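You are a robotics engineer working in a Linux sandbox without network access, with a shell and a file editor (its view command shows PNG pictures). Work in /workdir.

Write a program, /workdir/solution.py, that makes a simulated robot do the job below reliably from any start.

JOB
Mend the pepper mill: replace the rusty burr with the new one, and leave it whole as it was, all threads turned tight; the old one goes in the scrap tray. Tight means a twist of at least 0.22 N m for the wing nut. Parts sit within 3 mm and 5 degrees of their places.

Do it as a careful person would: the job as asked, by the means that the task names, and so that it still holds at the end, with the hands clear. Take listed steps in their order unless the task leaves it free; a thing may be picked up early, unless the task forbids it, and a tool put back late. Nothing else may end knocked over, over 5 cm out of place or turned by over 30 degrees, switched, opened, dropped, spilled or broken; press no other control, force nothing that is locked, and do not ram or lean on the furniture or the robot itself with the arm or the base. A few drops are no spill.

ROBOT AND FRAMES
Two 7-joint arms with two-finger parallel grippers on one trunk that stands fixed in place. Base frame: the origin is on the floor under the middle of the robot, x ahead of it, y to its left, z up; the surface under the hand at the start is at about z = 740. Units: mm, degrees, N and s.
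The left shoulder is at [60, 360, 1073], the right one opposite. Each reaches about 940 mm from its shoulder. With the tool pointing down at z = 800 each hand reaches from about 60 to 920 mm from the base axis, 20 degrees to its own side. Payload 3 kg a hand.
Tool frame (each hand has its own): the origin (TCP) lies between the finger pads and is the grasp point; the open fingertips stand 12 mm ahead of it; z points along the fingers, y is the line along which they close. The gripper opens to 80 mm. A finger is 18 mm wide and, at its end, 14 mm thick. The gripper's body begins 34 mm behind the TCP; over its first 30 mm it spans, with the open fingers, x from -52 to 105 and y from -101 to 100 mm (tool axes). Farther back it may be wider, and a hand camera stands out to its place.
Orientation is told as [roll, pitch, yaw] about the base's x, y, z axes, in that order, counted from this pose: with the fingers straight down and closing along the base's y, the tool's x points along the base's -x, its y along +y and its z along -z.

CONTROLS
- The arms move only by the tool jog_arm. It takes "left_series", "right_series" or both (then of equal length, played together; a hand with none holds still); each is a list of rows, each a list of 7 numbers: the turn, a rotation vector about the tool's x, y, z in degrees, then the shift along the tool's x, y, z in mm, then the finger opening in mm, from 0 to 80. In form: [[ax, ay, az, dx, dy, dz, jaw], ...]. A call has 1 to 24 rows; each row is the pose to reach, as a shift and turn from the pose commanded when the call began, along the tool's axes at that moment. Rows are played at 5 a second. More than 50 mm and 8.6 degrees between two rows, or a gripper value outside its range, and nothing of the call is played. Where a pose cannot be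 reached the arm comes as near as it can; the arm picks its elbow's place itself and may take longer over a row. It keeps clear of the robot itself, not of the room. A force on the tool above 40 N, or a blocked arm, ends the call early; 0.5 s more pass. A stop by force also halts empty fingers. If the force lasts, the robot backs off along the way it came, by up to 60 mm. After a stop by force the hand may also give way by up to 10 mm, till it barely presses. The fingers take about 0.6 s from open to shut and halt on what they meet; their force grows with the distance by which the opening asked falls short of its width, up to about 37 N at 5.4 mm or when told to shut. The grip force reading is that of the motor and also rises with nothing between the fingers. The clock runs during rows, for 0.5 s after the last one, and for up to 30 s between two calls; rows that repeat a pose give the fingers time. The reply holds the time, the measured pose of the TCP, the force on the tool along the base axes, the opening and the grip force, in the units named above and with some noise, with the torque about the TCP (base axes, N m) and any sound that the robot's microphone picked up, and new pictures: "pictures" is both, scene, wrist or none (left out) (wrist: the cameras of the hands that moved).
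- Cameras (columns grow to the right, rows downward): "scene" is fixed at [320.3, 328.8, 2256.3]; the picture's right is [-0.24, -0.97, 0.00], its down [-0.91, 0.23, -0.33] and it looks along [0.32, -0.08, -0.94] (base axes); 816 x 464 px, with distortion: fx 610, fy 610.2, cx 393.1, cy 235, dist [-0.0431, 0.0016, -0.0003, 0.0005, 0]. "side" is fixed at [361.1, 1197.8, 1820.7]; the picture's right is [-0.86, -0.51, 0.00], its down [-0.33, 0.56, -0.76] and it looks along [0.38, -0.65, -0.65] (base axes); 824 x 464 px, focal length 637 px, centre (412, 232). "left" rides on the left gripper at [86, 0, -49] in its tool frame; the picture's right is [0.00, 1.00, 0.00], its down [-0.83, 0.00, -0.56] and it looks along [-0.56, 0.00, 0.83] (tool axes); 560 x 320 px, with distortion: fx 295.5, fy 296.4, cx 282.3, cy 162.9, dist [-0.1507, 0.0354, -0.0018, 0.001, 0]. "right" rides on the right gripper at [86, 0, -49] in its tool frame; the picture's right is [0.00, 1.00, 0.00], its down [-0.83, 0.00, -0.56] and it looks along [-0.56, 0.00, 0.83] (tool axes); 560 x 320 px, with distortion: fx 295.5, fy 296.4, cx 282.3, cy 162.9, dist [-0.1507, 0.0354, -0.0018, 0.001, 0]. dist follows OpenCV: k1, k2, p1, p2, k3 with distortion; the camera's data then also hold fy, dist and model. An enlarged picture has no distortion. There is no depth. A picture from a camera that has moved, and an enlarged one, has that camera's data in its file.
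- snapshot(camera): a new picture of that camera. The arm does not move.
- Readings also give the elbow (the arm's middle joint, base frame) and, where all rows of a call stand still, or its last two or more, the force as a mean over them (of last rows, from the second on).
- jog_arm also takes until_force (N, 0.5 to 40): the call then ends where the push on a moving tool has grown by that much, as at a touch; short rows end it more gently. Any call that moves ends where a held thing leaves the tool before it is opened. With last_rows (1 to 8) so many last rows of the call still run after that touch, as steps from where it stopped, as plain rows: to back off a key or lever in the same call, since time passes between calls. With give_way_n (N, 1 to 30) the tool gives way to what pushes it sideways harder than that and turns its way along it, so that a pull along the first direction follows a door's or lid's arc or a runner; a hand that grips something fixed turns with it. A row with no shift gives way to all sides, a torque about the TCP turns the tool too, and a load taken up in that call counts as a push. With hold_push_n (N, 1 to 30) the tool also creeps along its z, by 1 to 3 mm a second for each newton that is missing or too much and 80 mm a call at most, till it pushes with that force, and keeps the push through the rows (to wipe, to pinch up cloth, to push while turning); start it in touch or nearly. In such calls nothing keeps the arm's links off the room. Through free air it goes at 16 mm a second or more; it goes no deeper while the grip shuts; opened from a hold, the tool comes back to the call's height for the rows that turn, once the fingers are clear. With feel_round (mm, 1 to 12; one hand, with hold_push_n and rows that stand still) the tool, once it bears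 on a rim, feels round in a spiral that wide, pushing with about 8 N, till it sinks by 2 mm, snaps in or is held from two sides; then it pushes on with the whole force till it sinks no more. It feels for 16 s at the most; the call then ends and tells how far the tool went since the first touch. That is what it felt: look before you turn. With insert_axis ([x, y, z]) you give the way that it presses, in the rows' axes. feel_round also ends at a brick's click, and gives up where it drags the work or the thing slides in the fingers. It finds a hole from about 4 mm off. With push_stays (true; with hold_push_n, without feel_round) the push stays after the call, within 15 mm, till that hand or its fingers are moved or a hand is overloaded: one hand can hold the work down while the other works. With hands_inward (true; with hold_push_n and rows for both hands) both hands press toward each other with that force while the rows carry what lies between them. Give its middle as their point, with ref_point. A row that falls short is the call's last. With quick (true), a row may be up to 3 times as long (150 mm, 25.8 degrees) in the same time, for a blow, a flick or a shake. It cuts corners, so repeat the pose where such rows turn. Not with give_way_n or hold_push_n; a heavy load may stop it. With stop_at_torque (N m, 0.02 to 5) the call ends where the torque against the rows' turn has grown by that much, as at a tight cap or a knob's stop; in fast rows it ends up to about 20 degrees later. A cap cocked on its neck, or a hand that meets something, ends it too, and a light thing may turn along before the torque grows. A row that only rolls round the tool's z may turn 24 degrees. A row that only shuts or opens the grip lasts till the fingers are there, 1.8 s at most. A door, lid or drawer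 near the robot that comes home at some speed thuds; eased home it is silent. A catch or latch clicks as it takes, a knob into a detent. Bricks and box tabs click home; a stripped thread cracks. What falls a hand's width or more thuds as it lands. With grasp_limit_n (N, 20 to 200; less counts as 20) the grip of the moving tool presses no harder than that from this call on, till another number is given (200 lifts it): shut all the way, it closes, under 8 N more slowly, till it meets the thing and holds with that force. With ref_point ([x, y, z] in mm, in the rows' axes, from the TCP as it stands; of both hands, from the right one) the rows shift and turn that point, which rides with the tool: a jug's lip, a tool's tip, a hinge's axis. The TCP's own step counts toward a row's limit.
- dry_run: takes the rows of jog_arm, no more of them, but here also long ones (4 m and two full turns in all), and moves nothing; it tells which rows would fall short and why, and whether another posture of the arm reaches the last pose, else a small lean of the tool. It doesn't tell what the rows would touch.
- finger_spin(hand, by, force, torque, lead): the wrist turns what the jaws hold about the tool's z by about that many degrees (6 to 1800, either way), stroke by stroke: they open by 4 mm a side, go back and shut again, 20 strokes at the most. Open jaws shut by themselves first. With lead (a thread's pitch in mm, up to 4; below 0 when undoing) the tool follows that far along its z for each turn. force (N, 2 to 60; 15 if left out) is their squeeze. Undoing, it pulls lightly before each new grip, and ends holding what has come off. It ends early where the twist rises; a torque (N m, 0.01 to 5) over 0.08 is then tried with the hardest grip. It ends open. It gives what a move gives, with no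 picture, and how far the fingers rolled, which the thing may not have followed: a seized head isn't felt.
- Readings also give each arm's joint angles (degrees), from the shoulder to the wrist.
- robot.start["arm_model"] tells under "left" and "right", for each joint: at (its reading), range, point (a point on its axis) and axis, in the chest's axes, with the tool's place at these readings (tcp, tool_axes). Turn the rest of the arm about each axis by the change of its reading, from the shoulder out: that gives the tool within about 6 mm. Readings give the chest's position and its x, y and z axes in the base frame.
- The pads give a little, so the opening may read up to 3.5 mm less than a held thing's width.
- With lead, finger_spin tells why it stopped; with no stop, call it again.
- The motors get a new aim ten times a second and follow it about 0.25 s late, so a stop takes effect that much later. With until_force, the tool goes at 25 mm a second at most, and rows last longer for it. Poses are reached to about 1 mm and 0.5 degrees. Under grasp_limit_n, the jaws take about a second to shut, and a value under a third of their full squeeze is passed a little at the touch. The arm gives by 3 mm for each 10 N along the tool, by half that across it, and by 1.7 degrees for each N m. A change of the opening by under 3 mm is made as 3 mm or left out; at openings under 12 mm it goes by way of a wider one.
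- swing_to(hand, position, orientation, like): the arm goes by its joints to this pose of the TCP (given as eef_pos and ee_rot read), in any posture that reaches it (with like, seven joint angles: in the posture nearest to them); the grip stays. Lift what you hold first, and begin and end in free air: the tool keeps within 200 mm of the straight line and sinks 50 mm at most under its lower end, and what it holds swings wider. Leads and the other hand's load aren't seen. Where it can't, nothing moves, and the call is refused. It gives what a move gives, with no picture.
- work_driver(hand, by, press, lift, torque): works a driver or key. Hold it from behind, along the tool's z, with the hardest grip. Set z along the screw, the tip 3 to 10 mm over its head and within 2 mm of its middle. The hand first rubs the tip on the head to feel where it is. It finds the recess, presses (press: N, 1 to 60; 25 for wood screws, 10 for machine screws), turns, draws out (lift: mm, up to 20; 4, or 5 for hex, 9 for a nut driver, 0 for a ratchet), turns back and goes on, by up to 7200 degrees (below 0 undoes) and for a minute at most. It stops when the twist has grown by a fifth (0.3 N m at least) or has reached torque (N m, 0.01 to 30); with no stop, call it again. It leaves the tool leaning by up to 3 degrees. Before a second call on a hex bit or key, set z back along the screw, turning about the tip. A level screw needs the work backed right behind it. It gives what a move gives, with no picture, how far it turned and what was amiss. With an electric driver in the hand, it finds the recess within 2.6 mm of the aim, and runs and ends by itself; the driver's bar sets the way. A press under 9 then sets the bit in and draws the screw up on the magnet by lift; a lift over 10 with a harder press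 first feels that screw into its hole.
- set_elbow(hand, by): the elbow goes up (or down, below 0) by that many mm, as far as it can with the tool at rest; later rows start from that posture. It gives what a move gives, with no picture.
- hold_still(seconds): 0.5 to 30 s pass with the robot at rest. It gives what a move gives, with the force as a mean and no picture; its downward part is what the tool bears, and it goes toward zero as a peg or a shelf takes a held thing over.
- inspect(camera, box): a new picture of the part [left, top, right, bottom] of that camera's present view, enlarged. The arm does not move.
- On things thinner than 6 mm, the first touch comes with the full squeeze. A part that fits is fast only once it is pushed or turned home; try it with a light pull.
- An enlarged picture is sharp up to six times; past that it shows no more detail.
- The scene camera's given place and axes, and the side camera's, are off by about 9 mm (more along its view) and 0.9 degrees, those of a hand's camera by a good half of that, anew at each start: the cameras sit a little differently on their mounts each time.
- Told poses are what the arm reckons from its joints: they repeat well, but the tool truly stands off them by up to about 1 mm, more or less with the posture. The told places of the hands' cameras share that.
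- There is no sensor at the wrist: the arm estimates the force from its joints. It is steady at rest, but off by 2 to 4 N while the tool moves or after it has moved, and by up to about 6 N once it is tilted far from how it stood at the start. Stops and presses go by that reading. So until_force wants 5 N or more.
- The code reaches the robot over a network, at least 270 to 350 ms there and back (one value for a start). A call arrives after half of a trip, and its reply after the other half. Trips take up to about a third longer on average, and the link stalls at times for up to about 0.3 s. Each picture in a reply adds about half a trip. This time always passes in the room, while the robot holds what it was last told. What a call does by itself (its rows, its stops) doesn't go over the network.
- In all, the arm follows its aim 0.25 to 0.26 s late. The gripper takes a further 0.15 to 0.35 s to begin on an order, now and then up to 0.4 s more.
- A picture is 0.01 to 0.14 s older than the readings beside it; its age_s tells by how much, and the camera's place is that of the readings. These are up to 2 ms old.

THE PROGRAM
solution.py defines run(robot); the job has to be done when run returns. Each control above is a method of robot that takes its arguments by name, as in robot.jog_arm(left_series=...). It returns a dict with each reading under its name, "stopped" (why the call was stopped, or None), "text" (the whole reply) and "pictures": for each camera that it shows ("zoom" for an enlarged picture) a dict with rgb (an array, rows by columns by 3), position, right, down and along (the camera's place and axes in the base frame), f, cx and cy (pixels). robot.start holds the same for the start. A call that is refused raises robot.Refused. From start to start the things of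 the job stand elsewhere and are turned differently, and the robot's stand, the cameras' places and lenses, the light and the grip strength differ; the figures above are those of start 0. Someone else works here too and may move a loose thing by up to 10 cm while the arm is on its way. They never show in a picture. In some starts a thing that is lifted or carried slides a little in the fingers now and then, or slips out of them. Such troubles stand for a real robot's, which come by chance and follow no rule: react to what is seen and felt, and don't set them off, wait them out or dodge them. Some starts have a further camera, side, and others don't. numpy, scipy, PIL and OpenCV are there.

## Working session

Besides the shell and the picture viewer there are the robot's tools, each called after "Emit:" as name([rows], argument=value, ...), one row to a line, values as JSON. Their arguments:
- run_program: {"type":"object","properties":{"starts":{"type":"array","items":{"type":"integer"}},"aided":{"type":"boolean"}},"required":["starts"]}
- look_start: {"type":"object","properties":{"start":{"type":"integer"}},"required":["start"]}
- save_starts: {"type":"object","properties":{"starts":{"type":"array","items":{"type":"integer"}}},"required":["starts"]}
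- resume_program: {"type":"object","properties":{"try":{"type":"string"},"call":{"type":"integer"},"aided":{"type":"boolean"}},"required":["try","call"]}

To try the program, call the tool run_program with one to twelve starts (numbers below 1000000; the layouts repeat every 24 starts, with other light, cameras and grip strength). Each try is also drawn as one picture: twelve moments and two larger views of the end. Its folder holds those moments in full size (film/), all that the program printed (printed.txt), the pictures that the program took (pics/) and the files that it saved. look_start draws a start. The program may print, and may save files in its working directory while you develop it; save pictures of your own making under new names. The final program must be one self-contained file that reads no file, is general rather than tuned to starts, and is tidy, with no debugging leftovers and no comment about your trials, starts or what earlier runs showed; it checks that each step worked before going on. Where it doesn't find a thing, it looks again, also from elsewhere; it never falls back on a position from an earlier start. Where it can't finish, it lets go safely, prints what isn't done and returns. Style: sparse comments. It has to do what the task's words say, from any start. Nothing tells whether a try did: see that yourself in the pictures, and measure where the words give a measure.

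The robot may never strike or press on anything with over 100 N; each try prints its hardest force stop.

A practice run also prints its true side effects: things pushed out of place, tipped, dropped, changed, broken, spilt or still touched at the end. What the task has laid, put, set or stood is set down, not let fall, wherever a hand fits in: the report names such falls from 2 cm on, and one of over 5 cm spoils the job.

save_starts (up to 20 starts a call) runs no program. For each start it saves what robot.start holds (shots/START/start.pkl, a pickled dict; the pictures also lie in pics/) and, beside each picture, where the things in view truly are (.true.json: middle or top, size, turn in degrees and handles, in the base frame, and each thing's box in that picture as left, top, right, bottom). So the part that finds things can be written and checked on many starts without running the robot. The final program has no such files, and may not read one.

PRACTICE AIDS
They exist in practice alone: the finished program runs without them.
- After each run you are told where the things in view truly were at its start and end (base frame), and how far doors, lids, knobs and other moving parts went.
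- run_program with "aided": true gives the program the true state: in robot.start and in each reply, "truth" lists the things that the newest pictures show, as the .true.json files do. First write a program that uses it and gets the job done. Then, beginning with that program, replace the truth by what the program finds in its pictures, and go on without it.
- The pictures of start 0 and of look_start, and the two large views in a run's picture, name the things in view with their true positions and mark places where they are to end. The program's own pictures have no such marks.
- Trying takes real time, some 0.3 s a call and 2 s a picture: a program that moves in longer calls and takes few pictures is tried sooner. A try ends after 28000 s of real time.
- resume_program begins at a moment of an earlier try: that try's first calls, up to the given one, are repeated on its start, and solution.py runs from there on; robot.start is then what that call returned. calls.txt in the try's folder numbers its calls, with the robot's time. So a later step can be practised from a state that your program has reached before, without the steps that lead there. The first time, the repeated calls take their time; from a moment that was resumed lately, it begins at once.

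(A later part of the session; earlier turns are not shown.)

```bash
cd /workdir && cp -r dev/src dev/src_v11 && cat dev/src/00_head.py dev/src/10_shapes.py; cat dev/build.py
```

```text
"""Replace the rusty burr of a pepper mill with the new one and put the mill together again."""
from contextlib import suppress
from itertools import chain, cycle, product

import cv2
import numpy as np
from scipy.spatial import ConvexHull
from scipy.spatial.transform import Rotation
from scipy.special import expit

DOWN = np.diag([-1.0, 1.0, -1.0])
UP = np.array([0.0, 0.0, 1.0])
TABLE = 740.0
ALOFT = TABLE + 250


class Trouble(Exception):
    """A step did not work."""


# ---------------------------------------------------------------- frames

def frame(at=(0, 0, 0), yaw=0.0, pitch=0.0, roll=0.0):
    pose = np.eye(4)
    pose[:3, :3] = Rotation.from_euler("xyz", [roll, pitch, yaw], degrees=True).as_matrix()
    pose[:3, 3] = at
    return pose


def tool_at(at, yaw, pitch=0.0, roll=0.0):
    pose = frame(at, yaw, pitch, roll)
    pose[:3, :3] = pose[:3, :3] @ DOWN
    return pose


def nudge(step):
    """The pose of a shift (mm) and a rotation vector (degrees)."""
    pose = np.eye(4)
    pose[:3, :3] = Rotation.from_rotvec(step[3:], degrees=True).as_matrix()
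    pose[:3, 3] = step[:3]
    return pose


def inverse(pose):
    back = np.eye(4)
    back[:3, :3] = pose[:3, :3].T
    back[:3, 3] = -pose[:3, :3].T @ pose[:3, 3]
    return back


def apply(pose, points):
    return np.asarray(points, float) @ pose[:3, :3].T + pose[:3, 3]


def raised(pose, by):
    return frame((0, 0, by)) @ pose


def backed(tool, by=35.0):
    return tool @ frame(-by * UP)


def points_down(tool):
    return abs(tool[2, 1]) < 0.55 and tool[2, 2] < -0.45


def yaw_of(pose):
    return np.degrees(np.arctan2(pose[1, 0], pose[0, 0]))


def tilt_of(pose):
    return np.degrees(np.arccos(np.clip(pose[2, 2], -1, 1)))


def heading(vector):
    return np.degrees(np.arctan2(vector[1], vector[0]))


def unit(angle):
    return np.array([np.cos(np.radians(angle)), np.sin(np.radians(angle)), 0.0])


def nearest(angle, to, period=360.0):
    return to + (angle - to + period / 2) % period - period / 2


def apart(a, b):
    return float(np.hypot(a[0] - b[0], a[1] - b[1]))


# ---------------------------------------------------------------- shapes

class Solid:
    """A convex piece of a part, in the part's frame."""

    def __init__(self, colour, points):
        hull = ConvexHull(points)
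        self.colour, self.volume = colour, hull.volume
        self.points = hull.points[hull.vertices]
        self.planes = np.unique(hull.equations.round(5), axis=0)

    def distance(self, points):
        return (points @ self.planes[:, :3].T + self.planes[:, 3]).max(axis=1)

    def met_at(self, eye, ends):
        """Where the rays from the eye enter the solid (1 at their ends), or infinity."""
        rate = (ends - eye) @ self.planes[:, :3].T
        with np.errstate(divide="ignore", invalid="ignore"):
            t = -(self.planes[:, :3] @ eye + self.planes[:, 3]) / rate
        enter = np.where(rate < 0, t, -np.inf).max(axis=1)
        leave = np.where(rate >= 0, t, np.inf).min(axis=1)
        return np.where((enter < leave) & (leave > 0), enter, np.inf)


def turned(colour, profile, x=0.0, sides=36):
    a = (np.arange(sides) + 0.5) * 2 * np.pi / sides
    return Solid(colour, [(x + r * c, r * s, z) for z, r in profile for c, s in zip(np.cos(a), np.sin(a))])


def slab(colour, xs, ys, zs):
    return Solid(colour, [(x, y, z) for x in xs for y in ys for z in zs])


def plate(colour, outline, half):
    return Solid(colour, [(x, y, z) for x, z in outline for y in (-half, half)])


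def burr_solids(colour):
    return [turned(colour, [(0, 2), (2.7, 4), (15, 4)]), turned(colour, [(15, 19), (17, 19), (41, 9.8)]),
            turned(colour, [(40, 6), (118, 6)]), turned(colour, [(118, 5.4), (136, 5.4)], sides=12)]


def fingers(gap):
    return [Solid(None, [(x, side * (gap / 2 + y), z) for z, half, back in ((12, 8, 14), (5, 9.5, 16), (-34, 10, 28))
                         for x in (-half, half) for y in (0.3, back)]) for side in (-1, 1)]


WING = [(6, 1), (15.8, 7.2), (18.4, 17.2), (16.2, 20.6), (11.1, 20.6), (7.1, 12)]
NUT = [turned("brass", [(0, 9), (11.1, 7.8)]), plate("brass", WING, 1.7),
       plate("brass", [(-x, z) for x, z in WING], 1.7)]
CRANK = [turned("black", [(0, 11.5), (13.8, 11.5)]), slab("black", (0, 81.5), (-6.8, 6.8), (0, 5)),
         turned("rust", [(10, 8), (15.6, 12.5), (29.6, 12.5), (32.6, 10.7)], x=74),
         turned("black", [(5, 6.5), (10, 6.5)], x=74, sides=12)]
BRIDGE = [slab("red", (-74, 74), (-11.8, 11.8), (0, 9.9)), turned("red", [(9.9, 11.9), (22, 11.9)])]
HOPPER = [turned("green", [(0, 28), (30.3, 28)]), turned("green", [(30.3, 28), (50.2, 46), (63.8, 46)], sides=48)]
BLOCK = [slab("wood", (-32, 32), (-32, 32), (0, 20))]
TRAY = [Solid("grey", [(sx * (77 + r * np.cos(a)), sy * (47.5 + r * np.sin(a)), z) for z, r in ((0, 11), (27.6, 12.5))
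                       for sx in (-1, 1) for sy in (-1, 1) for a in np.linspace(0, np.pi / 2, 5)])]
TRAY_WALLS = [slab("grey", (-88, 88), (-58, 58), (0, 4)),
              *[slab("grey", (side * 86, side * 90), (-60, 60), (0, 28)) for side in (-1, 1)],
              *[slab("grey", (-90, 90), (side * 56, side * 60), (0, 28)) for side in (-1, 1)]]
BASE = [slab("rust", (-98, 98), (-70, 70), (0, 11)), slab("labelled", (-80, 80), (-58, 58), (11, 52)),
        slab("black", (-80, 80), (-60, 60), (52, 68)), turned("black", [(68, 33.8), (74, 33.8)]),
        *[turned(colour, profile, x=x, sides=12) for x in (-60, 60)
          for colour, profile in (("black", [(68, 6), (132, 6)]), ("steel", [(132, 4), (156, 4)]))]]


def moved(solids, pose):
    return [Solid(solid.colour, apply(pose, solid.points)) for solid in solids]


def corners_of(solids):
    return np.concatenate([solid.points for solid in solids])


def middle_of(solids):
    return (corners_of(solids).min(axis=0) + corners_of(solids).max(axis=0)) / 2


def lowest(solids, pose):
    return apply(pose, corners_of(solids))[:, 2].min()


def length_of(solids):
    return np.ptp(corners_of(solids), axis=0).max()


TOP = moved(BRIDGE, frame(132 * UP)) + moved(HOPPER, frame(68 * UP))
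STOCK = BLOCK + moved(burr_solids(None), frame(5 * UP))


def lattice(xs, ys, zs, step=9.0):
    axes = [np.linspace(a, b, int(np.ceil((b - a) / step)) + 1) for a, b in (xs, ys, zs)]
    return np.stack(np.meshgrid(*axes), axis=-1).reshape(-1, 3)


def box_points(solids, step):
    corners = corners_of(solids)
    return lattice(*zip(corners.min(axis=0), corners.max(axis=0)), step)


def filling(solids):
    points = box_points(solids, 2.0)
    return points[np.any([solid.distance(points) < 0.5 for solid in solids], axis=0)]


HAND = np.concatenate([lattice((-20, 20), (-101, 101), (-100, -34)), lattice((-52, -20), (-25, 25), (-100, -45)),
                       lattice((20, 70), (-10, 10), (-90, -60)), lattice((68, 103), (-22, 22), (-90, -53)),
                       lattice((-45, 45), (-45, 45), (-210, -100), 12.0)])


def finger_points(gap):
    finger = np.concatenate([lattice((-9, 9), (0, 14), (0, 12), 5.0), lattice((-9, 9), (0, 22), (-34, 0), 7.0)])
    finger = finger + (0, gap / 2, 0)
    return np.concatenate([finger, finger * (1, -1, 1)])


def hand_points(gap):
    return np.concatenate([finger_points(gap), HAND])


def sag(tool, gap):
    """The height over the table that the tool's origin needs at its attitude."""
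    return max(-(finger_points(gap) @ tool[2, :3]).min(), 3 - (HAND @ tool[2, :3]).min())


def clearance(points, obstacles):
    """The least distance from the points to the obstacles, counted up to 30 mm."""
    least = 30.0
    for solids, pose in obstacles:
        local = apply(inverse(pose), points)
        for solid in solids:
            low, high = solid.points.min(axis=0) - 30, solid.points.max(axis=0) + 30
            near = local[np.all((local > low) & (local < high), axis=1)]
            if len(near):
                least = min(least, solid.distance(near).min())
    return least

"""build.py [final | RUN STEP] [+file.py ...]  (+file: appended dev code)"""
import sys,glob,pickle,re
extra=[a[1:] for a in sys.argv[1:] if a[0]=='+']; args=[a for a in sys.argv[1:] if a[0]!='+']
src=''.join(open(f).read() for f in sorted(glob.glob('/workdir/dev/src/*.py')))
if args==['final']:
    src=''.join(l for l in src.splitlines(True) if '#DEV' not in l)
else:
    state=None
    if len(args)==2:
        raw=open(glob.glob('/workdir/runs/%s*/state%02d.pkl'%(args[0],int(args[1])))[0],'rb').read()
        print('resume at call',pickle.loads(raw)[1]); state=raw.hex()
    src+=open('/workdir/dev/devlog.py').read()+'\nRESUME=%r\n'%state
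    for f in extra: src+='\n'+open('/workdir/dev/'+f).read()
compile(src,'solution.py','exec')
open('/workdir/solution.py','w').write(src); print(len(src.splitlines()),'lines')
```

```bash
cd /workdir && ls runs | tail -12 && cat dev/devlog.py && sed -n 505,530p runs/060_start22/trace.txt | cut -c1-330
```

```text
058_start2010
058_start2011
059_start2009
059_start2010
060_start20
060_start2003
060_start2009
060_start2010
060_start22
060_start54
060_start57
060_start66


# ---------------------------------------------------------------- DEV ONLY
import pickle, json, os, traceback
np.set_printoptions(precision=1, suppress=True, linewidth=220)
LOG = {"n": 0, "t": 0.0, "file": None, "truth": {}}


def _fmt(x):
    if isinstance(x, np.ndarray) and x.shape == (4, 4):
        flipped = x[2, 2] < 0
        r = Rotation.from_matrix(x[:3, :3] @ (DOWN if flipped else np.eye(3))).as_euler("xyz", degrees=True)
        return "%s[%.1f %.1f %.1f | %.1f %.1f %.1f]" % ("T" if flipped else "", *x[:3, 3], *r)
    if isinstance(x, (float, np.floating)):
        return "%.2f" % x
    return str(x)


def note(tag, *values):
    if LOG["file"] is None:
        LOG["file"] = open("log.txt", "w")
    LOG["file"].write("%4d %6.1f %s %s\n" % (LOG["n"], LOG["t"], tag, " ".join(_fmt(v) for v in values)))
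    LOG["file"].flush()
    with open("notes.pkl", "ab") as f:
        pickle.dump((LOG["n"], tag, [str(v) if isinstance(v, Exception) else v for v in values]), f)


class Logged:
    def __init__(self, robot):
        self._r = robot
        self.start, self.Refused = robot.start, robot.Refused

    def __getattr__(self, name):
        def call(**kw):
            out = getattr(self._r, name)(**kw)
            LOG["n"] += 1
            LOG["t"] = out.get("time_s", LOG["t"])
            with open("trace.txt", "a") as f:
                side = "right" if "right_series" in kw or kw.get("camera") == "right" or kw.get("hand") == "right" else "left"
                f.write("%d %.1f %s %s %s %s F%s T%s gap %s %s J%s\n" % (LOG["n"], LOG["t"], name, side[0], out.get(side + "_eef_pos"), out.get(side + "_ee_rot"),
                        out.get(side + "_contact_force"), out.get(side + "_wrist_torque"), out.get(side + "_finger_gap"), (out.get("stopped") or "")[:110], [round(a) for a in out.get(side + "_joint angles", [])]))
            s = out.get("stopped")
            if s and "as was asked" not in s and "amount asked" not in s:
                note("STOP", s)
            for l in out.get("text", "").splitlines():
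                if l.startswith("heard"):
                    note("SOUND", l[:100])
            if out.get("pictures"):
                open("picorder.txt", "a").write("%d\n" % LOG["n"] * len(out["pictures"]))
                for t in out.get("truth", []):
                    key = t["name"]
                    if "top" in t or key == "leaflet":
                        continue
                    line = (tuple(t.get("centre", t.get("top"))), t.get("yaw"), t.get("tilt"), tuple(t.get("foot_top_z", ())))
                    if line not in LOG["truth"].setdefault(key, []):
                        LOG["truth"][key] = LOG["truth"][key][-(2 if key in ("wing nut", "spindle block") else 0) or len(LOG["truth"][key]):] + [line]
                        note("      truth", key, *line)
            return out
        return call


def checkpoint(job, index, name):
    note("=====", index, name)
    state = {k: v for k, v in vars(job).items() if k in ("mill", "tray", "block", "spare_block", "strokes", "table")}
    parts = [{k: v for k, v in vars(p).items() if k in ("home", "pose", "hold", "lost", "done")} for p in job.parts]
    arms = [{k: v for k, v in vars(a).items() if k in ("fix", "tint", "jaw", "holding", "easy_joints", "shoulder")} for a in (job.left, job.right)]
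    pickle.dump((index, LOG["n"], state, parts, arms), open("state%02d%s.pkl" % (index, "_%d" % LOG["n"] if os.path.exists("state%02d.pkl" % index) else ""), "wb"))


def resume(job):
    if RESUME is None:
        return 0
    index, LOG["n"], state, parts, arms = pickle.loads(bytes.fromhex(RESUME))
    vars(job).update(state)
    for p, d in zip(job.parts, parts):
        vars(p).update(d)
    for a, d in zip((job.left, job.right), arms):
        vars(a).update(d)
    return index


def peek(job, arm):
    if "truth" not in job.robot.start:
        return [0.0]
    reply = job.robot.snapshot(camera="left")
    return [t["yaw"] for t in reply.get("truth", []) if t["name"] == "wing nut" and apart(t["centre"], arm.at) < 10]
505 1222.5 jog_arm l [800.8, 180.9, 898.9] [0.0, 0.5, -93.4] F[-6.6, 5.3, 1.7] T[0.04, 0.09, -0.09] gap 15.4  J[1, 52, 20, 67, -18, 64, -72]
506 1225.8 jog_arm l [801.9, 178.5, 898.6] [-0.3, 0.1, 87.1] F[1.7, -0.1, -0.3] T[0.1, 0.23, -0.08] gap 44.5  J[20, 51, -10, 67, 9, 62, 97]
507 1228.9 jog_arm l [800.5, 180.8, 897.8] [0.0, 0.2, -93.6] F[-1.2, 3.0, 0.4] T[0.19, 0.02, -0.1] gap 15.4  J[0, 52, 21, 67, -19, 64, -72]
508 1232.2 jog_arm l [801.6, 177.8, 898.4] [-0.3, 0.2, 86.7] F[2.0, -0.9, -1.2] T[0.09, 0.23, -0.14] gap 44.5  J[20, 51, -9, 67, 8, 62, 97]
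509 1235.2 jog_arm l [800.6, 181.1, 897.7] [0.0, 0.4, -93.5] F[-3.0, 2.7, 3.5] T[0.22, 0.26, -0.02] gap 15.4  J[1, 52, 20, 67, -18, 64, -72]
510 1238.5 jog_arm l [801.4, 177.9, 897.7] [-0.4, 0.0, 86.8] F[0.7, -1.6, 1.7] T[0.19, 0.1, -0.08] gap 44.5  J[20, 51, -9, 68, 8, 62, 97]
511 1241.8 jog_arm l [800.4, 181.3, 897.0] [0.0, 0.2, -93.6] F[-4.8, 4.8, 2.2] T[0.19, 0.06, -0.01] gap 15.4  J[1, 52, 20, 67, -18, 64, -72]
512 1245.1 jog_arm l [801.6, 178.8, 896.8] [-0.1, 0.0, 86.9] F[0.0, -0.6, 1.1] T[0.12, 0.0, -0.02] gap 44.5  J[20, 51, -10, 67, 9, 62, 97]
513 1248.2 jog_arm l [800.5, 179.5, 896.4] [0.2, 0.3, -93.0] F[-1.6, 0.8, 1.7] T[0.08, 0.25, 0.1] gap 16.3  J[0, 52, 21, 67, -19, 63, -71]
514 1251.5 jog_arm l [801.3, 178.7, 897.2] [-0.3, 0.1, 87.0] F[-0.1, 0.0, 0.7] T[0.02, -0.01, 0.02] gap 44.2  J[20, 51, -10, 67, 8, 62, 97]
515 1254.4 jog_arm l [801.7, 178.2, 896.5] [-0.2, 0.0, 86.4] F[0.6, 0.4, 0.0] T[-0.01, 0.07, -0.03] gap 44.2  J[20, 51, -10, 67, 8, 62, 96]
516 1256.3 jog_arm l [801.7, 178.2, 896.5] [-0.2, 0.0, 86.4] F[0.7, 0.2, -0.1] T[0.01, 0.08, -0.03] gap 44.2  J[20, 51, -10, 67, 8, 62, 96]
517 1258.1 jog_arm l [800.6, 178.8, 896.1] [0.1, 0.0, 86.8] F[-1.9, 1.1, 0.8] T[-0.03, 0.29, 0.1] gap 16.0  J[20, 51, -10, 67, 8, 63, 97]
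518 1266.0 jog_arm l [799.8, 179.6, 896.2] [0.6, 0.2, -4.8] F[-2.9, 1.1, 2.9] T[0.26, 0.43, 0.39] gap 16.3  J[10, 51, 5, 67, -5, 62, 11]
519 1271.5 jog_arm l [800.3, 179.8, 896.0] [0.2, 0.4, -93.5] F[-6.0, 1.4, 0.7] T[-0.01, -0.08, 0.46] gap 16.6  J[0, 53, 22, 67, -20, 64, -71]
520 1274.4 jog_arm l [788.5, 176.7, 892.6] [-0.2, 1.6, -20.0] F[-6.6, 2.0, 2.7] T[0.07, 0.12, -0.21] gap 43.5 stopped in row 7 (left hand): the force on the tool passed its limit at 51 N (the readings are from after the  J[8, 50, 9, 70, -8, 63, -2]
521 1276.3 jog_arm l [788.6, 176.9, 892.9] [-0.7, 1.2, -20.1] F[-1.7, -1.6, 2.0] T[0.16, 0.05, -0.05] gap 44.2  J[7, 50, 10, 70, -8, 62, -3]
522 1279.8 jog_arm l [783.4, 190.9, 890.9] [0.0, 2.6, -19.6] F[-25.1, 23.5, 7.5] T[0.33, 0.45, -0.04] gap 9.6  J[7, 49, 9, 71, -8, 63, -2]
523 1282.4 jog_arm l [783.6, 192.2, 890.6] [-0.1, 2.9, -19.5] F[1.3, -0.9, 1.5] T[0.21, 0.16, -0.05] gap 44.2  J[7, 49, 9, 71, -8, 63, -3]
524 1286.4 jog_arm l [792.4, 148.5, 999.7] [-1.7, -0.2, 55.8] F[1.3, 0.5, 0.7] T[-0.05, 0.09, -0.07] gap 44.2  J[17, 44, -2, 64, 2, 70, 71]
525 1287.7 jog_arm l [790.1, 162.6, 997.8] [-0.1, 0.0, 56.2] F[2.1, -0.8, 0.4] T[0.13, 0.17, -0.08] gap 44.2  J[17, 44, -2, 65, 2, 72, 71]
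526 1288.8 jog_arm l [790.1, 162.2, 997.7] [-0.1, 0.0, 56.2] F[2.1, -0.8, 0.3] T[0.14, 0.18, -0.08] gap 44.2  J[17, 44, -2, 65, 2, 72, 71]
527 1292.1 jog_arm l [770.1, 187.0, 998.9] [-0.2, 14.9, -13.8] F[2.5, -1.4, 0.5] T[0.27, 0.28, 0.03] gap 44.2  J[10, 56, 8, 41, -6, 98, 2]
528 1293.2 jog_arm l [769.8, 187.2, 998.7] [-0.1, 14.9, -13.6] F[1.9, -1.2, 0.6] T[0.19, 0.22, -0.07] gap 44.2  J[10, 56, 8, 41, -6, 99, 2]
529 1296.7 jog_arm l [802.6, 199.3, 997.6] [-0.2, 0.0, -93.8] F[0.7, -1.4, -0.5] T[0.24, 0.03, -0.07] gap 44.2  J[1, 46, 19, 62, -14, 74, -76]
530 1297.8 jog_arm l [802.5, 199.0, 997.1] [-0.2, 0.0, -93.8] F[0.9, -1.3, -0.1] T[0.15, 0.06, 0.0] gap 44.2  J[1, 46, 19, 62, -14, 74, -76]
```

```bash
cd /workdir && sed -n 140,160p runs/060_start2010/trace.txt | cut -c1-330; ls runs/060_start2010
```

```text
140 375.3 jog_arm l [798.9, 81.7, 997.5] [-0.2, 0.0, -101.9] F[0.5, -0.4, -0.9] T[0.07, -0.02, -0.06] gap 44.1  J[2, 68, 57, 36, -51, 90, -70]
141 383.5 jog_arm l [570.2, 387.0, 1076.4] [-0.4, 14.8, 2.9] F[1.7, -1.0, -1.9] T[0.26, 0.15, -0.01] gap 44.1  J[-77, 10, 77, 112, -8, 80, 6]
142 384.5 jog_arm l [570.2, 387.0, 1076.5] [-0.3, 14.8, 2.8] F[1.5, -0.7, -1.8] T[0.24, 0.16, -0.01] gap 44.1  J[-77, 10, 77, 112, -8, 81, 7]
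143 389.0 jog_arm l [798.3, 62.4, 964.2] [1.0, -1.0, -99.4] F[0.2, -1.3, 0.6] T[0.11, -0.07, 0.01] gap 44.1  J[1, 69, 57, 42, -51, 85, -64]
144 390.1 jog_arm l [798.5, 61.7, 963.5] [1.0, -1.0, -99.5] F[0.9, -1.0, 0.5] T[0.08, 0.02, -0.01] gap 44.1  J[1, 69, 57, 42, -51, 85, -64]
145 391.3 jog_arm l [799.3, 61.5, 939.2] [0.4, -1.3, -99.4] F[1.0, 0.2, -0.1] T[-0.05, -0.03, 0.04] gap 44.1  J[1, 71, 56, 42, -51, 83, -65]
146 395.2 jog_arm l [798.7, 60.5, 904.8] [0.3, -1.3, -100.0] F[-0.3, 0.5, 0.6] T[-0.01, -0.1, 0.0] gap 44.1  J[0, 72, 55, 44, -51, 80, -64]
147 396.4 jog_arm l [799.7, 60.8, 904.2] [0.5, -1.7, -99.7] F[0.0, -0.9, 0.3] T[0.13, -0.08, -0.12] gap 44.1  J[0, 72, 55, 45, -51, 79, -64]
148 397.7 jog_arm l [798.4, 60.3, 904.6] [0.1, -1.5, -99.7] F[-0.4, -0.8, 0.3] T[0.1, -0.14, -0.04] gap 44.1  J[0, 72, 55, 44, -51, 80, -64]
149 398.9 jog_arm l [799.6, 60.5, 905.0] [0.8, -1.2, -99.6] F[0.0, 0.2, -1.0] T[-0.03, -0.14, -0.07] gap 44.1  J[0, 72, 55, 45, -51, 79, -64]
150 400.6 jog_arm l [799.4, 60.4, 904.7] [0.8, -1.2, -99.6] F[-0.6, 0.3, -0.9] T[-0.03, -0.16, -0.06] gap 15.6  J[0, 72, 55, 45, -51, 79, -64]
151 403.1 jog_arm l [807.2, 53.1, 910.2] [-0.9, -2.1, -16.8] F[1.7, -4.5, 2.7] T[0.32, -0.04, -0.1] gap 23.2 stopped in row 6 (left hand): the force on the tool passed its limit at 60 N (the readings are from after the  J[5, 72, 48, 39, -46, 79, 16]
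152 404.5 jog_arm l [808.4, 53.8, 928.2] [-0.9, -1.9, -17.1] F[0.6, -1.0, -1.6] T[0.2, -0.16, -0.1] gap 8.9  J[7, 72, 48, 35, -45, 81, 15]
153 409.6 jog_arm l [638.9, 389.7, 824.8] [-0.2, 0.2, 12.9] F[-0.5, -2.2, -1.1] T[0.17, -0.13, -0.05] gap 8.7  J[-51, 41, 48, 118, -46, 43, 40]
154 410.8 jog_arm l [639.4, 389.8, 794.5] [0.0, -0.3, 12.8] F[0.4, 0.2, -0.9] T[0.1, -0.13, -0.07] gap 8.7  J[-48, 44, 44, 117, -49, 40, 42]
155 411.8 jog_arm l [639.4, 390.0, 794.9] [0.0, -0.3, 12.9] F[-0.3, -0.1, -1.2] T[0.13, -0.2, -0.09] gap 8.7  J[-48, 44, 45, 117, -49, 40, 42]
156 413.2 jog_arm l [639.1, 390.4, 776.1] [-0.1, 0.3, 13.4] F[-0.2, 1.3, -0.9] T[0.0, -0.18, -0.08] gap 8.7  J[-47, 47, 44, 115, -51, 40, 43]
157 415.4 jog_arm l [639.3, 389.9, 767.5] [0.1, -0.3, 12.9] F[-0.3, -0.3, 0.7] T[0.09, -0.17, -0.08] gap 8.6 stopped in row 6 (left hand): the force on the tool changed by as much as was asked; the commanded pose now li J[-46, 47, 42, 115, -53, 38, 44]
158 416.9 jog_arm l [639.4, 389.9, 767.1] [-0.3, 0.1, 12.9] F[-0.4, -0.1, -0.9] T[0.05, -0.15, -0.14] gap 8.7 stopped in row 4 (left hand): the force on the tool changed by as much as was asked; the commanded pose now li J[-46, 48, 42, 115, -52, 39, 43]
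159 418.8 jog_arm l [639.4, 390.1, 767.1] [-0.3, 0.1, 12.9] F[-0.3, 0.0, -0.8] T[0.06, -0.14, -0.13] gap 43.7  J[-46, 48, 42, 115, -52, 39, 43]
160 420.6 jog_arm l [639.3, 390.2, 802.0] [-0.3, 0.0, 12.9] F[0.7, -1.5, -2.6] T[0.32, 0.02, -0.05] gap 43.7  J[-49, 43, 46, 117, -48, 41, 41]
calls.txt
film
film.png
log.txt
notes.pkl
picorder.txt
pics
printed.txt
solution.py
state00.pkl
state01.pkl
state02.pkl
state03.pkl
state04.pkl
state05.pkl
state06.pkl
state07.pkl
state08.pkl
state09.pkl
state10.pkl
state11.pkl
state12.pkl
state13.pkl
trace.txt
```

```bash
cd /workdir && for d in runs/05[1-9]_* runs/060_*; do grep -H "passed its limit" $d/trace.txt 2>/dev/null | sed 's/trace.txt//' | sed 's/stopped in row/row/; s/the force on the tool passed its limit//; s/(the readings are from after the//' | cut -c1-230; done; ls -d runs/05[1-9]_* runs/060_* | wc -l
```

```text
runs/052_start22/:566 1346.4 jog_arm l [790.3, 176.6, 895.5] [1.1, 1.0, -1.0] F[-7.3, -0.2, 3.6] T[0.39, 0.12, 0.22] gap 24.3 row 3 (left hand):  at 42 N   J[-128, -77, 103, 65, 72, 84, -12]
runs/056_start17/:340 886.1 jog_arm l [524.5, 115.0, 817.7] [-49.7, 68.9, -43.8] F[-0.2, -0.7, -8.0] T[-0.2, -0.09, -0.01] gap 54.9 row 17 (left hand):  at 40 N  J[23, 66, -11, 64, 35, 125, 1]
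runs/059_start2009/:431 960.6 jog_arm l [642.5, 471.5, 753.1] [-0.2, -0.2, 23.6] F[-3.0, -0.9, 3.6] T[0.18, -0.35, 0.12] gap 23.8 row 1 (left hand):  at 40 N   J[-129, -77, 112, 109, 85, 65, -31]
runs/059_start2009/:452 1010.1 jog_arm l [641.4, 470.2, 753.5] [0.0, -0.1, -156.5] F[-0.6, -1.4, 1.6] T[0.27, -0.09, 0.0] gap 40.2 row 1 (left hand):  at 40 N   J[-143, -56, 132, 111, 61, 45, -204]
runs/059_start2009/:474 1064.1 jog_arm l [642.7, 471.7, 753.5] [-0.3, 0.4, 24.1] F[-0.6, -1.1, 0.8] T[0.22, -0.08, -0.04] gap 30.8 row 1 (left hand):  at 40 N   J[-128, -82, 109, 109, 88, 70, -30]
runs/059_start2009/:738 1428.3 jog_arm l [667.9, 553.1, 753.4] [0.0, -0.2, -151.6] F[-0.5, -0.2, 2.5] T[0.19, -0.04, -0.11] gap 23.8 row 1 (left hand):  at 40 N   J[-149, -66, 125, 99, 67, 55, -205]
runs/059_start2009/:1026 1860.8 jog_arm l [798.5, 117.7, 931.8] [-0.6, -0.6, -176.0] F[-9.2, 1.5, 3.6] T[0.12, -0.12, -0.08] gap 20.6 row 2 (left hand):  at 42 N   J[-135, -67, 122, 54, 52, 81, -175]
runs/059_start2009/:1032 1868.7 jog_arm l [799.3, 118.0, 932.7] [-0.8, -1.0, -165.5] F[-8.6, 0.3, 0.4] T[0.27, -0.13, -0.13] gap 20.6 row 2 (left hand):  at 47 N   J[-136, -68, 122, 52, 53, 82, -164]
runs/059_start2009/:1037 1875.0 jog_arm l [799.6, 117.4, 934.3] [-0.6, -0.9, -155.9] F[-9.5, 3.3, 3.1] T[-0.03, -0.16, -0.08] gap 20.6 row 2 (left hand):  at 42 N   J[-136, -68, 121, 52, 54, 83, -155]
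runs/059_start2009/:1088 1947.5 jog_arm l [799.1, 118.1, 933.6] [-0.9, -1.1, 174.4] F[-6.8, 3.3, 1.5] T[0.19, -0.04, -0.07] gap 20.6 row 2 (left hand):  at 42 N   J[-136, -67, 124, 52, 50, 82, -184]
runs/059_start2009/:1093 1954.3 jog_arm l [799.0, 117.6, 932.4] [-1.0, -1.3, -175.9] F[-8.1, 3.5, 1.4] T[0.41, 0.01, -0.09] gap 20.6 row 2 (left hand):  at 46 N   J[-136, -68, 123, 51, 51, 82, -174]
runs/059_start2009/:1098 1960.7 jog_arm l [799.4, 117.4, 934.4] [-1.1, -1.4, -165.8] F[-10.7, 1.6, 2.1] T[0.37, -0.07, -0.26] gap 20.6 row 2 (left hand):  at 44 N   J[-137, -68, 122, 50, 52, 84, -164]
runs/059_start2009/:1103 1967.3 jog_arm l [799.7, 117.1, 936.0] [-1.0, -1.2, -155.7] F[-8.0, 2.0, 2.3] T[0.11, -0.06, -0.16] gap 20.6 row 2 (left hand):  at 45 N   J[-136, -69, 121, 51, 53, 84, -154]
runs/059_start2009/:1109 1976.2 jog_arm l [799.7, 120.6, 935.4] [-0.3, -0.9, 149.4] F[-6.9, 1.3, 1.6] T[0.1, 0.05, -0.12] gap 20.6 row 2 (left hand):  at 51 N   J[-136, -66, 125, 53, 49, 81, -209]
runs/059_start2009/:1148 2057.9 jog_arm l [673.8, 555.0, 753.6] [0.0, 0.2, -1.2] F[-1.5, 1.3, 2.0] T[-0.06, -0.26, -0.05] gap 23.8 row 1 (left hand):  at 40 N   J[-142, -83, 109, 97, 85, 70, -58]
runs/059_start2009/:1796 3015.4 jog_arm l [800.1, 121.5, 934.1] [-1.0, -1.4, -54.5] F[-8.4, 2.3, 2.5] T[0.22, -0.09, -0.14] gap 20.6 row 2 (left hand):  at 40 N   J[-132, -70, 114, 56, 62, 83, -57]
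runs/059_start2009/:1802 3023.3 jog_arm l [801.1, 121.8, 932.6] [-1.4, -1.4, -64.7] F[-7.3, 2.9, 2.4] T[-0.04, -0.2, -0.18] gap 20.6 row 2 (left hand):  at 47 N   J[-134, -71, 114, 54, 62, 84, -66]
runs/059_start2009/:1808 3031.2 jog_arm l [801.8, 121.8, 933.6] [-1.7, -1.6, -74.9] F[-11.3, 4.3, 3.3] T[0.07, -0.11, -0.14] gap 20.6 row 2 (left hand):  at 40 N   J[-135, -71, 115, 52, 61, 85, -76]
runs/059_start2009/:1819 3046.9 jog_arm l [799.6, 120.3, 933.7] [-1.5, -1.4, -30.2] F[-5.8, 3.3, 1.8] T[0.11, 0.12, -0.13] gap 20.6 row 2 (left hand):  at 50 N   J[-131, -71, 112, 57, 64, 83, -33]
runs/059_start2009/:2073 3448.8 jog_arm l [798.6, 118.2, 929.5] [-0.4, -0.4, -176.8] F[-9.1, 2.1, 3.9] T[0.14, -0.11, -0.24] gap 20.6 row 3 (left hand):  at 41 N   J[-136, -66, 126, 55, 49, 79, -175]
runs/059_start2009/:2269 3768.5 jog_arm l [799.2, 120.2, 932.7] [-0.3, -0.7, 160.1] F[-9.3, 1.8, 2.6] T[0.15, -0.15, -0.28] gap 20.6 row 3 (left hand):  at 42 N   J[-137, -65, 127, 54, 47, 79, -198]
runs/059_start2009/:2298 3808.6 jog_arm l [799.9, 120.5, 933.2] [0.1, -0.5, 155.6] F[-10.0, 1.1, 2.9] T[-0.01, -0.29, -0.2] gap 20.6 row 4 (left hand):  at 44 N   J[-136, -65, 126, 54, 48, 79, -203]
runs/059_start2009/:2335 3859.4 jog_arm l [799.7, 120.2, 928.1] [0.2, -0.3, 159.9] F[-10.6, 1.2, 3.9] T[0.13, -0.2, -0.1] gap 20.6 row 5 (left hand):  at 44 N   J[-136, -66, 125, 55, 50, 79, -199]
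runs/060_start2010/:151 403.1 jog_arm l [807.2, 53.1, 910.2] [-0.9, -2.1, -16.8] F[1.7, -4.5, 2.7] T[0.32, -0.04, -0.1] gap 23.2 row 6 (left hand):  at 60 N   J[5, 72, 48, 39, -46, 79, 16]
runs/060_start22/:520 1274.4 jog_arm l [788.5, 176.7, 892.6] [-0.2, 1.6, -20.0] F[-6.6, 2.0, 2.7] T[0.07, 0.12, -0.21] gap 43.5 row 7 (left hand):  at 51 N   J[8, 50, 9, 70, -8, 63, -2]
92
```

```bash
cd /workdir && grep -n "" runs/060_start2010/log.txt | sed -n '40,110p' | cut -c1-200
```

```text
40:  70  180.4 undo 4 0.28 [799.4 179.2 898.2] 16.00
41:  72  187.4 undo 5 0.48 [799.5 179.2 899. ] 15.80
42:  74  194.1 undo 6 0.38 [799.6 179.8 899.8] 14.80
43:  76  200.8 undo 7 0.58 [799.5 179.4 899.7] 15.00
44:  78  207.7 undo 8 0.67 [799.4 179.3 900.4] 15.00
45:  80  214.6 undo 9 0.27 [799.4 179.6 901.3] 15.00
46:  82  221.6 undo 10 0.48 [799.5 179.2 901.4] 15.00
47:  84  228.2 undo 11 0.57 [799.4 179.5 902.3] 15.00
48:  86  234.9 undo 12 3.67 [798.8 180.2 906.5] 15.00
49:  87  236.3 way wing nut [799. 180. 943.] [789. 200. 943.] [778. 219. 943.] [639. 470. 823.]
50:  90  242.5       truth wing nut (640.0, 471.0, 791.0) -2.00 0 (780.0, 802.0)
51:  90  242.5 hold wing nut T[0.2 -0.3 13.6 | -0.1 0.6 0.0] 0.54 [0.1 0.2 -13.6 | 0.5 0.4 180.0] [-0.3 0.3 -13.2 | 0.4 -0.3 180.0]
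52:  93  248.2 set down wing nut 0.18
53:  96  252.8 ===== 3 take off the second wing nut
54:  98  257.0       truth wing nut (639.0, 472.0, 750.0) -1.00 0 (740.0, 761.0)
55:  98  257.0 place for wing nut [639.2 390.2 739.5 | 0.0 0.0 13.0]
56:  98  257.0 grip wing nut [799.4 60.2 881.5 | 0.0 0.0 -89.6] 10.17
57: 100  262.4 sighted wing nut [798.9 60.6 881.5 | 0.0 0.0 -89.7] 0.56 [799.4 60.2 881.5 | 0.0 0.0 -89.6]
58: 106  273.5 clasp wing nut 15.40 T[799.3 60.7 897.7 | 0.2 0.4 -90.0] T[798.9 60.6 897.5 | 0.0 0.0 -89.7]
59: 107  276.6 undo 0 0.12 [799.3  58.9 898.4] 15.40
60: 109  283.3 undo 1 0.67 [799.4  59.5 898.5] 15.60
61: 111  290.0 undo 2 -0.03 [799.4  59.4 898.3] 15.80
62: 113  296.7 undo 3 -0.42 [799.4  59.5 898.7] 15.80
63: 115  303.3 undo 4 -0.33 [799.3  59.5 898.9] 16.00
64: 117  310.4 undo 5 -0.12 [799.5  59.8 899.6] 15.80
65: 119  317.1 undo 6 0.07 [799.5  59.6 899.8] 16.00
66: 121  323.9 undo 7 0.67 [799.3  59.4 900.3] 16.00
67: 123  330.6 undo 8 0.98 [799.2  59.7 901.1] 16.00
68: 125  337.5 undo 9 0.57 [799.3  59.4 901.4] 16.00
69: 127  344.6 undo 10 -0.53 [799.3  59.3 901.8] 16.00
70: 129  351.3 undo 11 0.77 [799.5  59.7 903.5] 15.80
71: 131  358.1 undo 12 3.28 [799.3  59.9 907.2] 16.00
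72: 132  359.5 STOP stopped in row 3 (left hand): the held thing left the tool; the commanded pose is now the measured one
73: 133  361.1 SLIPPED wing nut [799.4 59.9 914.3 | 0.0 -0.3 77.8]
74: 136  366.6       truth wing nut (800.0, 60.0, 900.0) 80.00 0 (889.0, 910.0)
75: 140  375.3 examine wing nut [799.4 60.2 888.6 | 1.0 -1.3 -99.5] 0.71 0.78 [799.4  60.2 889.2] 1.64 888.39
76: 142  384.5 place for wing nut [639.2 390.2 739.5 | 0.0 0.0 13.0]
77: 142  384.5 grip wing nut [799.4 60.2 888.6 | 1.0 -1.3 -99.5] 10.67
78: 144  390.1 sighted wing nut [799.2 60.2 888.6 | 0.4 -1.4 -99.6] 0.74 [799.4 60.2 888.6 | 1.0 -1.3 -99.5]
79: 150  400.6 clasp wing nut 15.60 T[799.4 60.4 904.7 | 0.8 -1.2 -99.6] T[799.2 60.6 904.6 | 0.4 -1.4 -99.6]
80: 151  403.1 STOP stopped in row 6 (left hand): the force on the tool passed its limit at 60 N (the readings are from after the stop); the commanded pose is now the measured one
81: 151  403.1 undo 0 4.88 [807.2  53.1 910.2] 23.20
82: 152  404.5 way wing nut [805.  55. 946.] [797.  76. 961.] [786.  99. 961.] [775. 121. 961.] [763. 144. 961.] [639. 390. 825.]
83: 155  411.8       truth wing nut (627.0, 399.0, 780.0) 105.00 21 (763.0, 797.0)
84: 155  411.8 hold wing nut T[0.0 -0.2 16.4 | 0.0 -0.0 0.1] 0.00 [-0.0 0.2 -16.4 | 0.0 -0.3 179.9] [-0.0 0.2 -16.4 | 0.0 -0.3 179.9]
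85: 158  416.9 set down wing nut 11.62
86: 161  421.6 ===== 4 take off the bridge
87: 163  425.9       truth wing nut (627.0, 395.0, 750.0) 106.00 0 (740.0, 761.0)
88: 163  425.9 place for bridge [629.2 250.2 739.5 | 0.0 0.0 -90.9]
89: 163  425.9 grip bridge [799.2 120.2 871.5 | 0.0 0.0 -89.8] 2.00
90: 165  431.0       truth wing nut (639.0, 472.0, 750.0) -1.00 0 (740.0, 761.0)
91: 165  431.0 sighted bridge [799.0 120.8 871.5 | 0.0 0.0 -89.7] 0.74 [799.2 120.2 871.5 | 0.0 0.0 -89.8]
92: 171  441.9 clasp bridge 23.80 T[799.3 121.1 896.1 | 0.0 -0.4 -89.6] T[799.0 120.8 896.5 | 0.0 0.0 -89.7]
93: 172  444.6 way bridge [800. 120. 970.] [788. 129. 970.] [777. 138. 970.] [766. 146. 970.] [675. 216. 895.] [629. 250. 834.]
94: 175  451.3       truth red bridge (629.0, 250.0, 790.0) -91.00 1 (778.0, 802.0)
95: 175  451.3 hold bridge T[-1.0 -0.9 24.2 | 1.7 0.3 0.1] 0.97 [-0.9 1.0 -24.2 | -1.8 0.4 179.9] [0.1 -0.1 -25.0 | 0.0 0.1 180.0]
96: 178  456.9 set down bridge 1.79
97: 181  461.3 ===== 5 take off the hopper
98: 183  467.0       truth red bridge (631.0, 251.0, 751.0) -91.00 0 (740.0, 762.0)
99: 183  467.0 place for hopper [779.2 305.2 739.5 | 0.0 0.0 -75.5]
100: 183  467.0 grip hopper [799.2 120.2 807.5 | 0.0 0.0 -89.8] 5.90
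101: 186  474.6 sighted hopper [798.5 120.6 807.5 | 0.0 0.0 -89.8] 0.40 [799.2 120.2 807.5 | 0.0 0.0 -89.8]
102: 192  485.0 clasp hopper 7.40 T[754.4 121.3 863.4 | 26.6 -41.8 -108.3] T[754.3 121.4 864.1 | 27.2 -41.6 -108.6]
103: 193  488.6 STOP stopped in row 15 (left hand): the held thing left the tool; the commanded pose is now the measured one
104: 194  490.3 SLIPPED hopper [798.6 121.0 922.2 | -0.1 0.2 -89.7]
105: 198  500.4       truth green hopper (800.0, 120.0, 840.0) -89.00 0 (808.0, 872.0)
106: 198  500.4       truth rusty burr (800.0, 120.0, 861.0) -88.00 0 (793.0, 929.0)
107: 202  509.1 examine hopper [799.8 121.4 808.0 | -0.3 0.4 -91.0] 0.83 0.92 [799.2 120.2 845.8] 0.47 807.77
108: 204  518.7 place for hopper [779.2 305.2 739.5 | 0.0 0.0 -75.5]
109: 204  518.7 grip hopper [799.8 121.4 808.0 | -0.3 0.4 -91.0] 5.29
110: 207  526.4 sighted hopper [798.7 119.9 808.0 | -0.3 0.4 -91.0] 0.45 [799.8 121.4 808.0 | -0.3 0.4 -91.0]
```

```bash
cd /workdir && grep -H -E "undo 0 [2-9]" runs/0[4-6]*/log.txt | cut -c1-150; echo; grep -H -A3 "SLIPPED wing" runs/0[4-6]*/log.txt | grep -E "SLIPPED|truth" | cut -c1-150 | head -70
```

```text
runs/047_start53/log.txt: 148  403.2 undo 0 5.33 [799.7  59.1 911. ] 14.50
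runs/048_start63/log.txt: 100  273.1 undo 0 5.18 [801.7 178.7 911.5] 15.50
runs/053_start22/log.txt: 103  277.5 undo 0 4.11 [800.7 179.7 909.6] 14.70
runs/054_start54/log.txt: 153  406.9 undo 0 4.82 [799.9  58.6 910.4] 14.50
runs/056_start2/log.txt: 195  526.6 undo 0 5.13 [799.1 178.9 910.1] 14.80
runs/056_start2/log.txt: 215  571.2 undo 0 4.43 [799.3 178.  910.2] 14.40
runs/060_start2010/log.txt: 151  403.1 undo 0 4.88 [807.2  53.1 910.2] 23.20
runs/060_start22/log.txt: 538 1319.8 undo 0 2.74 [800.8 180.3 899.6] 15.40

runs/040_start0/log.txt: 133  361.7 SLIPPED wing nut [767.6 117.9 924.5 | 0.2 -0.1 77.8]
runs/040_start0/log.txt- 136  369.0       truth wing nut (789.0, 123.0, 843.0) 71.00 62 (828.0, 858.0)
runs/040_start0/log.txt- 136  369.0       truth rusty burr (800.0, 120.0, 861.0) -92.00 0 (793.0, 929.0)
runs/041_start0/log.txt: 133  361.5 SLIPPED wing nut [767.0 118.2 924.4 | 0.3 -0.2 77.7]
runs/041_start0/log.txt- 136  368.8       truth wing nut (792.0, 128.0, 843.0) 31.00 56 (824.0, 862.0)
runs/041_start0/log.txt- 136  368.8       truth rusty burr (800.0, 120.0, 861.0) -91.00 0 (793.0, 929.0)
runs/041_start17/log.txt: 135  371.6 SLIPPED wing nut [722.2 118.2 899.4 | -0.2 -0.3 78.1]
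runs/041_start17/log.txt- 138  379.1       truth wing nut (685.0, 194.0, 748.0) 36.00 96 (733.0, 762.0)
runs/041_start2/log.txt: 277  670.5 SLIPPED wing nut [768.5 118.2 925.1 | -0.2 0.1 11.3]
runs/041_start2/log.txt- 280  676.0       truth wing nut (792.0, 111.0, 842.0) 148.00 64 (824.0, 861.0)
runs/041_start2/log.txt- 282  680.4       truth wing nut (640.0, 470.0, 750.0) 22.00 0 (740.0, 761.0)
runs/041_start3/log.txt: 450 1105.2 SLIPPED wing nut [768.5 125.0 924.7 | 0.0 0.0 21.1]
runs/041_start3/log.txt- 453 1111.1       truth wing nut (793.0, 112.0, 843.0) 141.00 75 (823.0, 863.0)
runs/041_start8/log.txt: 321  799.8 SLIPPED wing nut [639.2 389.4 770.6 | 0.2 0.3 13.0]
runs/041_start8/log.txt- 324  805.9       truth wing nut (650.0, 409.0, 748.0) 46.00 96 (733.0, 762.0)
runs/041_start8/log.txt- 326  811.7       truth wing nut (640.0, 470.0, 750.0) 18.00 0 (740.0, 761.0)
runs/042_start63/log.txt:  89  251.7 SLIPPED wing nut [656.7 439.0 947.4 | 0.1 0.0 27.2]
runs/042_start63/log.txt-  92  256.9       truth wing nut (649.0, 421.0, 748.0) 58.00 96 (733.0, 762.0)
runs/042_start63/log.txt: 347  906.7 SLIPPED wing nut [647.2 436.6 949.8 | -54.1 14.0 46.9]
runs/042_start63/log.txt- 350  912.7       truth wing nut (631.0, 553.0, 750.0) -117.00 180 (740.0, 761.0)
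runs/042_start65/log.txt:  87  227.1 SLIPPED wing nut [686.9 382.7 944.1 | -0.1 -0.1 40.1]
runs/042_start65/log.txt-  90  232.5       truth wing nut (676.0, 376.0, 748.0) 44.00 96 (733.0, 762.0)
runs/042_start68/log.txt: 286  671.5 SLIPPED wing nut [639.4 389.8 850.3 | 0.1 -0.2 14.1]
runs/044_start56/log.txt: 359  899.7 SLIPPED wing nut [640.7 468.6 766.5 | -0.2 -0.0 17.0]
runs/044_start56/log.txt- 362  905.6       truth wing nut (641.0, 469.0, 750.0) 17.00 0 (740.0, 761.0)
runs/045_start56/log.txt: 171  386.3 SLIPPED wing nut [639.2 469.3 934.4 | -0.0 -0.2 21.0]
runs/045_start56/log.txt- 174  391.4       truth wing nut (635.0, 476.0, 750.0) 21.00 0 (740.0, 761.0)
runs/046_start56/log.txt: 167  436.6 SLIPPED wing nut [699.6 361.9 946.3 | 0.0 0.2 45.2]
runs/046_start56/log.txt- 170  442.5       truth wing nut (640.0, 434.0, 748.0) 147.00 96 (733.0, 762.0)
runs/046_start56/log.txt- 170  442.5       truth wing nut (637.0, 391.0, 750.0) 29.00 0 (740.0, 761.0)
runs/046_start56/log.txt: 190  494.8 SLIPPED wing nut T[645.2 442.6 910.6 | -83.2 -16.5 -34.0]
runs/046_start56/log.txt- 193  501.5       truth wing nut (660.0, 317.0, 750.0) 137.00 0 (740.0, 761.0)
runs/046_start56/log.txt- 193  501.5       truth wing nut (636.0, 391.0, 750.0) 30.00 0 (740.0, 761.0)
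runs/047_start49/log.txt: 132  361.6 SLIPPED wing nut [645.6 376.5 945.8 | -0.0 -0.2 15.4]
runs/047_start49/log.txt- 135  366.6       truth wing nut (659.0, 323.0, 750.0) 47.00 0 (740.0, 761.0)
runs/047_start53/log.txt: 131  364.5 SLIPPED wing nut [803.3 49.5 892.1 | 0.5 -1.3 -42.6]
runs/047_start53/log.txt- 134  369.0       truth wing nut (800.0, 60.0, 900.0) 57.00 0 (889.0, 910.0)
runs/048_start54/log.txt:  86  235.4 SLIPPED wing nut [639.5 468.2 900.5 | 0.1 -0.2 20.8]
runs/048_start54/log.txt-  89  240.5       truth wing nut (638.0, 471.0, 750.0) 23.00 0 (740.0, 761.0)
runs/048_start54/log.txt: 307  748.5 SLIPPED wing nut [641.2 388.8 904.3 | -0.1 0.2 15.7]
runs/048_start54/log.txt- 310  753.7       truth wing nut (634.0, 412.0, 750.0) 2.00 0 (740.0, 761.0)
runs/048_start54/log.txt- 312  759.4       truth wing nut (638.0, 471.0, 750.0) 23.00 0 (740.0, 761.0)
runs/048_start54/log.txt: 329  799.3 SLIPPED wing nut [633.1 410.7 921.1 | 0.2 0.1 1.8]
runs/048_start54/log.txt- 332  804.5       truth wing nut (633.0, 407.0, 750.0) -10.00 0 (740.0, 761.0)
runs/048_start54/log.txt: 350  850.8 SLIPPED wing nut [699.7 265.8 945.4 | 0.2 -0.4 25.4]
runs/048_start54/log.txt- 353  856.1       truth wing nut (685.0, 297.0, 750.0) 20.00 0 (740.0, 761.0)
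runs/048_start63/log.txt:  85  235.1 SLIPPED wing nut [785.6 204.3 946.1 | -0.3 -0.2 80.2]
runs/048_start63/log.txt-  88  240.1       truth wing nut (800.0, 180.0, 900.0) 82.00 0 (889.0, 910.0)
runs/051_start53/log.txt:  81  216.4 SLIPPED wing nut [800.1 179.9 913.6 | 0.0 0.3 86.1]
runs/051_start53/log.txt-  84  222.1       truth wing nut (800.0, 180.0, 899.0) -100.00 0 (888.0, 909.0)
runs/051_start60/log.txt: 132  366.6 SLIPPED wing nut [769.9 118.0 945.2 | -0.3 -0.4 66.4]
runs/051_start60/log.txt- 135  373.3       truth wing nut (616.0, 6.0, 748.0) -166.00 96 (733.0, 762.0)
runs/051_start66/log.txt: 388  944.2 SLIPPED wing nut [706.8 346.8 944.7 | 0.2 0.0 48.9]
runs/051_start66/log.txt- 391  950.0       truth wing nut (685.0, 389.0, 750.0) 42.00 0 (740.0, 761.0)
runs/052_start22/log.txt: 575 1356.7 SLIPPED wing nut [782.5 183.1 880.4 | 0.5 3.1 -16.9]
runs/052_start54/log.txt: 295  713.6 SLIPPED wing nut [639.5 388.1 764.9 | 0.0 0.2 12.8]
runs/052_start54/log.txt- 298  719.6       truth wing nut (638.0, 392.0, 750.0) 11.00 0 (740.0, 761.0)
runs/052_start54/log.txt- 300  725.1       truth wing nut (640.0, 469.0, 750.0) 20.00 0 (740.0, 761.0)
runs/053_start22/log.txt:  87  239.4 SLIPPED wing nut [801.0 178.9 914.4 | 0.0 0.2 86.1]
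runs/053_start22/log.txt-  90  244.9       truth wing nut (800.0, 180.0, 900.0) 62.00 0 (889.0, 910.0)
runs/053_start7/log.txt: 132  364.5 SLIPPED wing nut [783.2 90.0 944.5 | -0.3 -0.1 71.7]
runs/053_start7/log.txt- 135  369.8       truth wing nut (738.0, -84.0, 748.0) 79.00 96 (733.0, 762.0)
runs/053_start7/log.txt: 294  734.9 SLIPPED wing nut T[728.3 -82.0 940.6 | -83.8 16.9 78.9]
runs/053_start7/log.txt- 299  749.5       truth wing nut (708.0, -83.0, 753.0) 107.00 60 (731.0, 775.0)
runs/053_start7/log.txt- 299  749.5       truth rusty burr (820.0, -200.0, 757.0) 92.00 97 (722.0, 791.0)
runs/053_start7/log.txt- 299  749.5       truth spindle block (660.0, -54.0, 750.0) -64.00 0 (740.0, 760.0)
runs/053_start7/log.txt: 319  815.8 SLIPPED wing nut [637.7 386.9 924.2 | -4.9 5.5 54.5]
runs/053_start7/log.txt- 322  823.0       truth wing nut (-861.0, 520.0, 8.0) 115.00 96 (-7.0, 22.0)
runs/053_start7/log.txt- 324  827.8       truth wing nut (639.0, 470.0, 750.0) -2.00 0 (740.0, 761.0)
runs/054_start49/log.txt: 337  810.3 SLIPPED wing nut [715.9 232.9 903.8 | 0.4 0.0 43.5]
```

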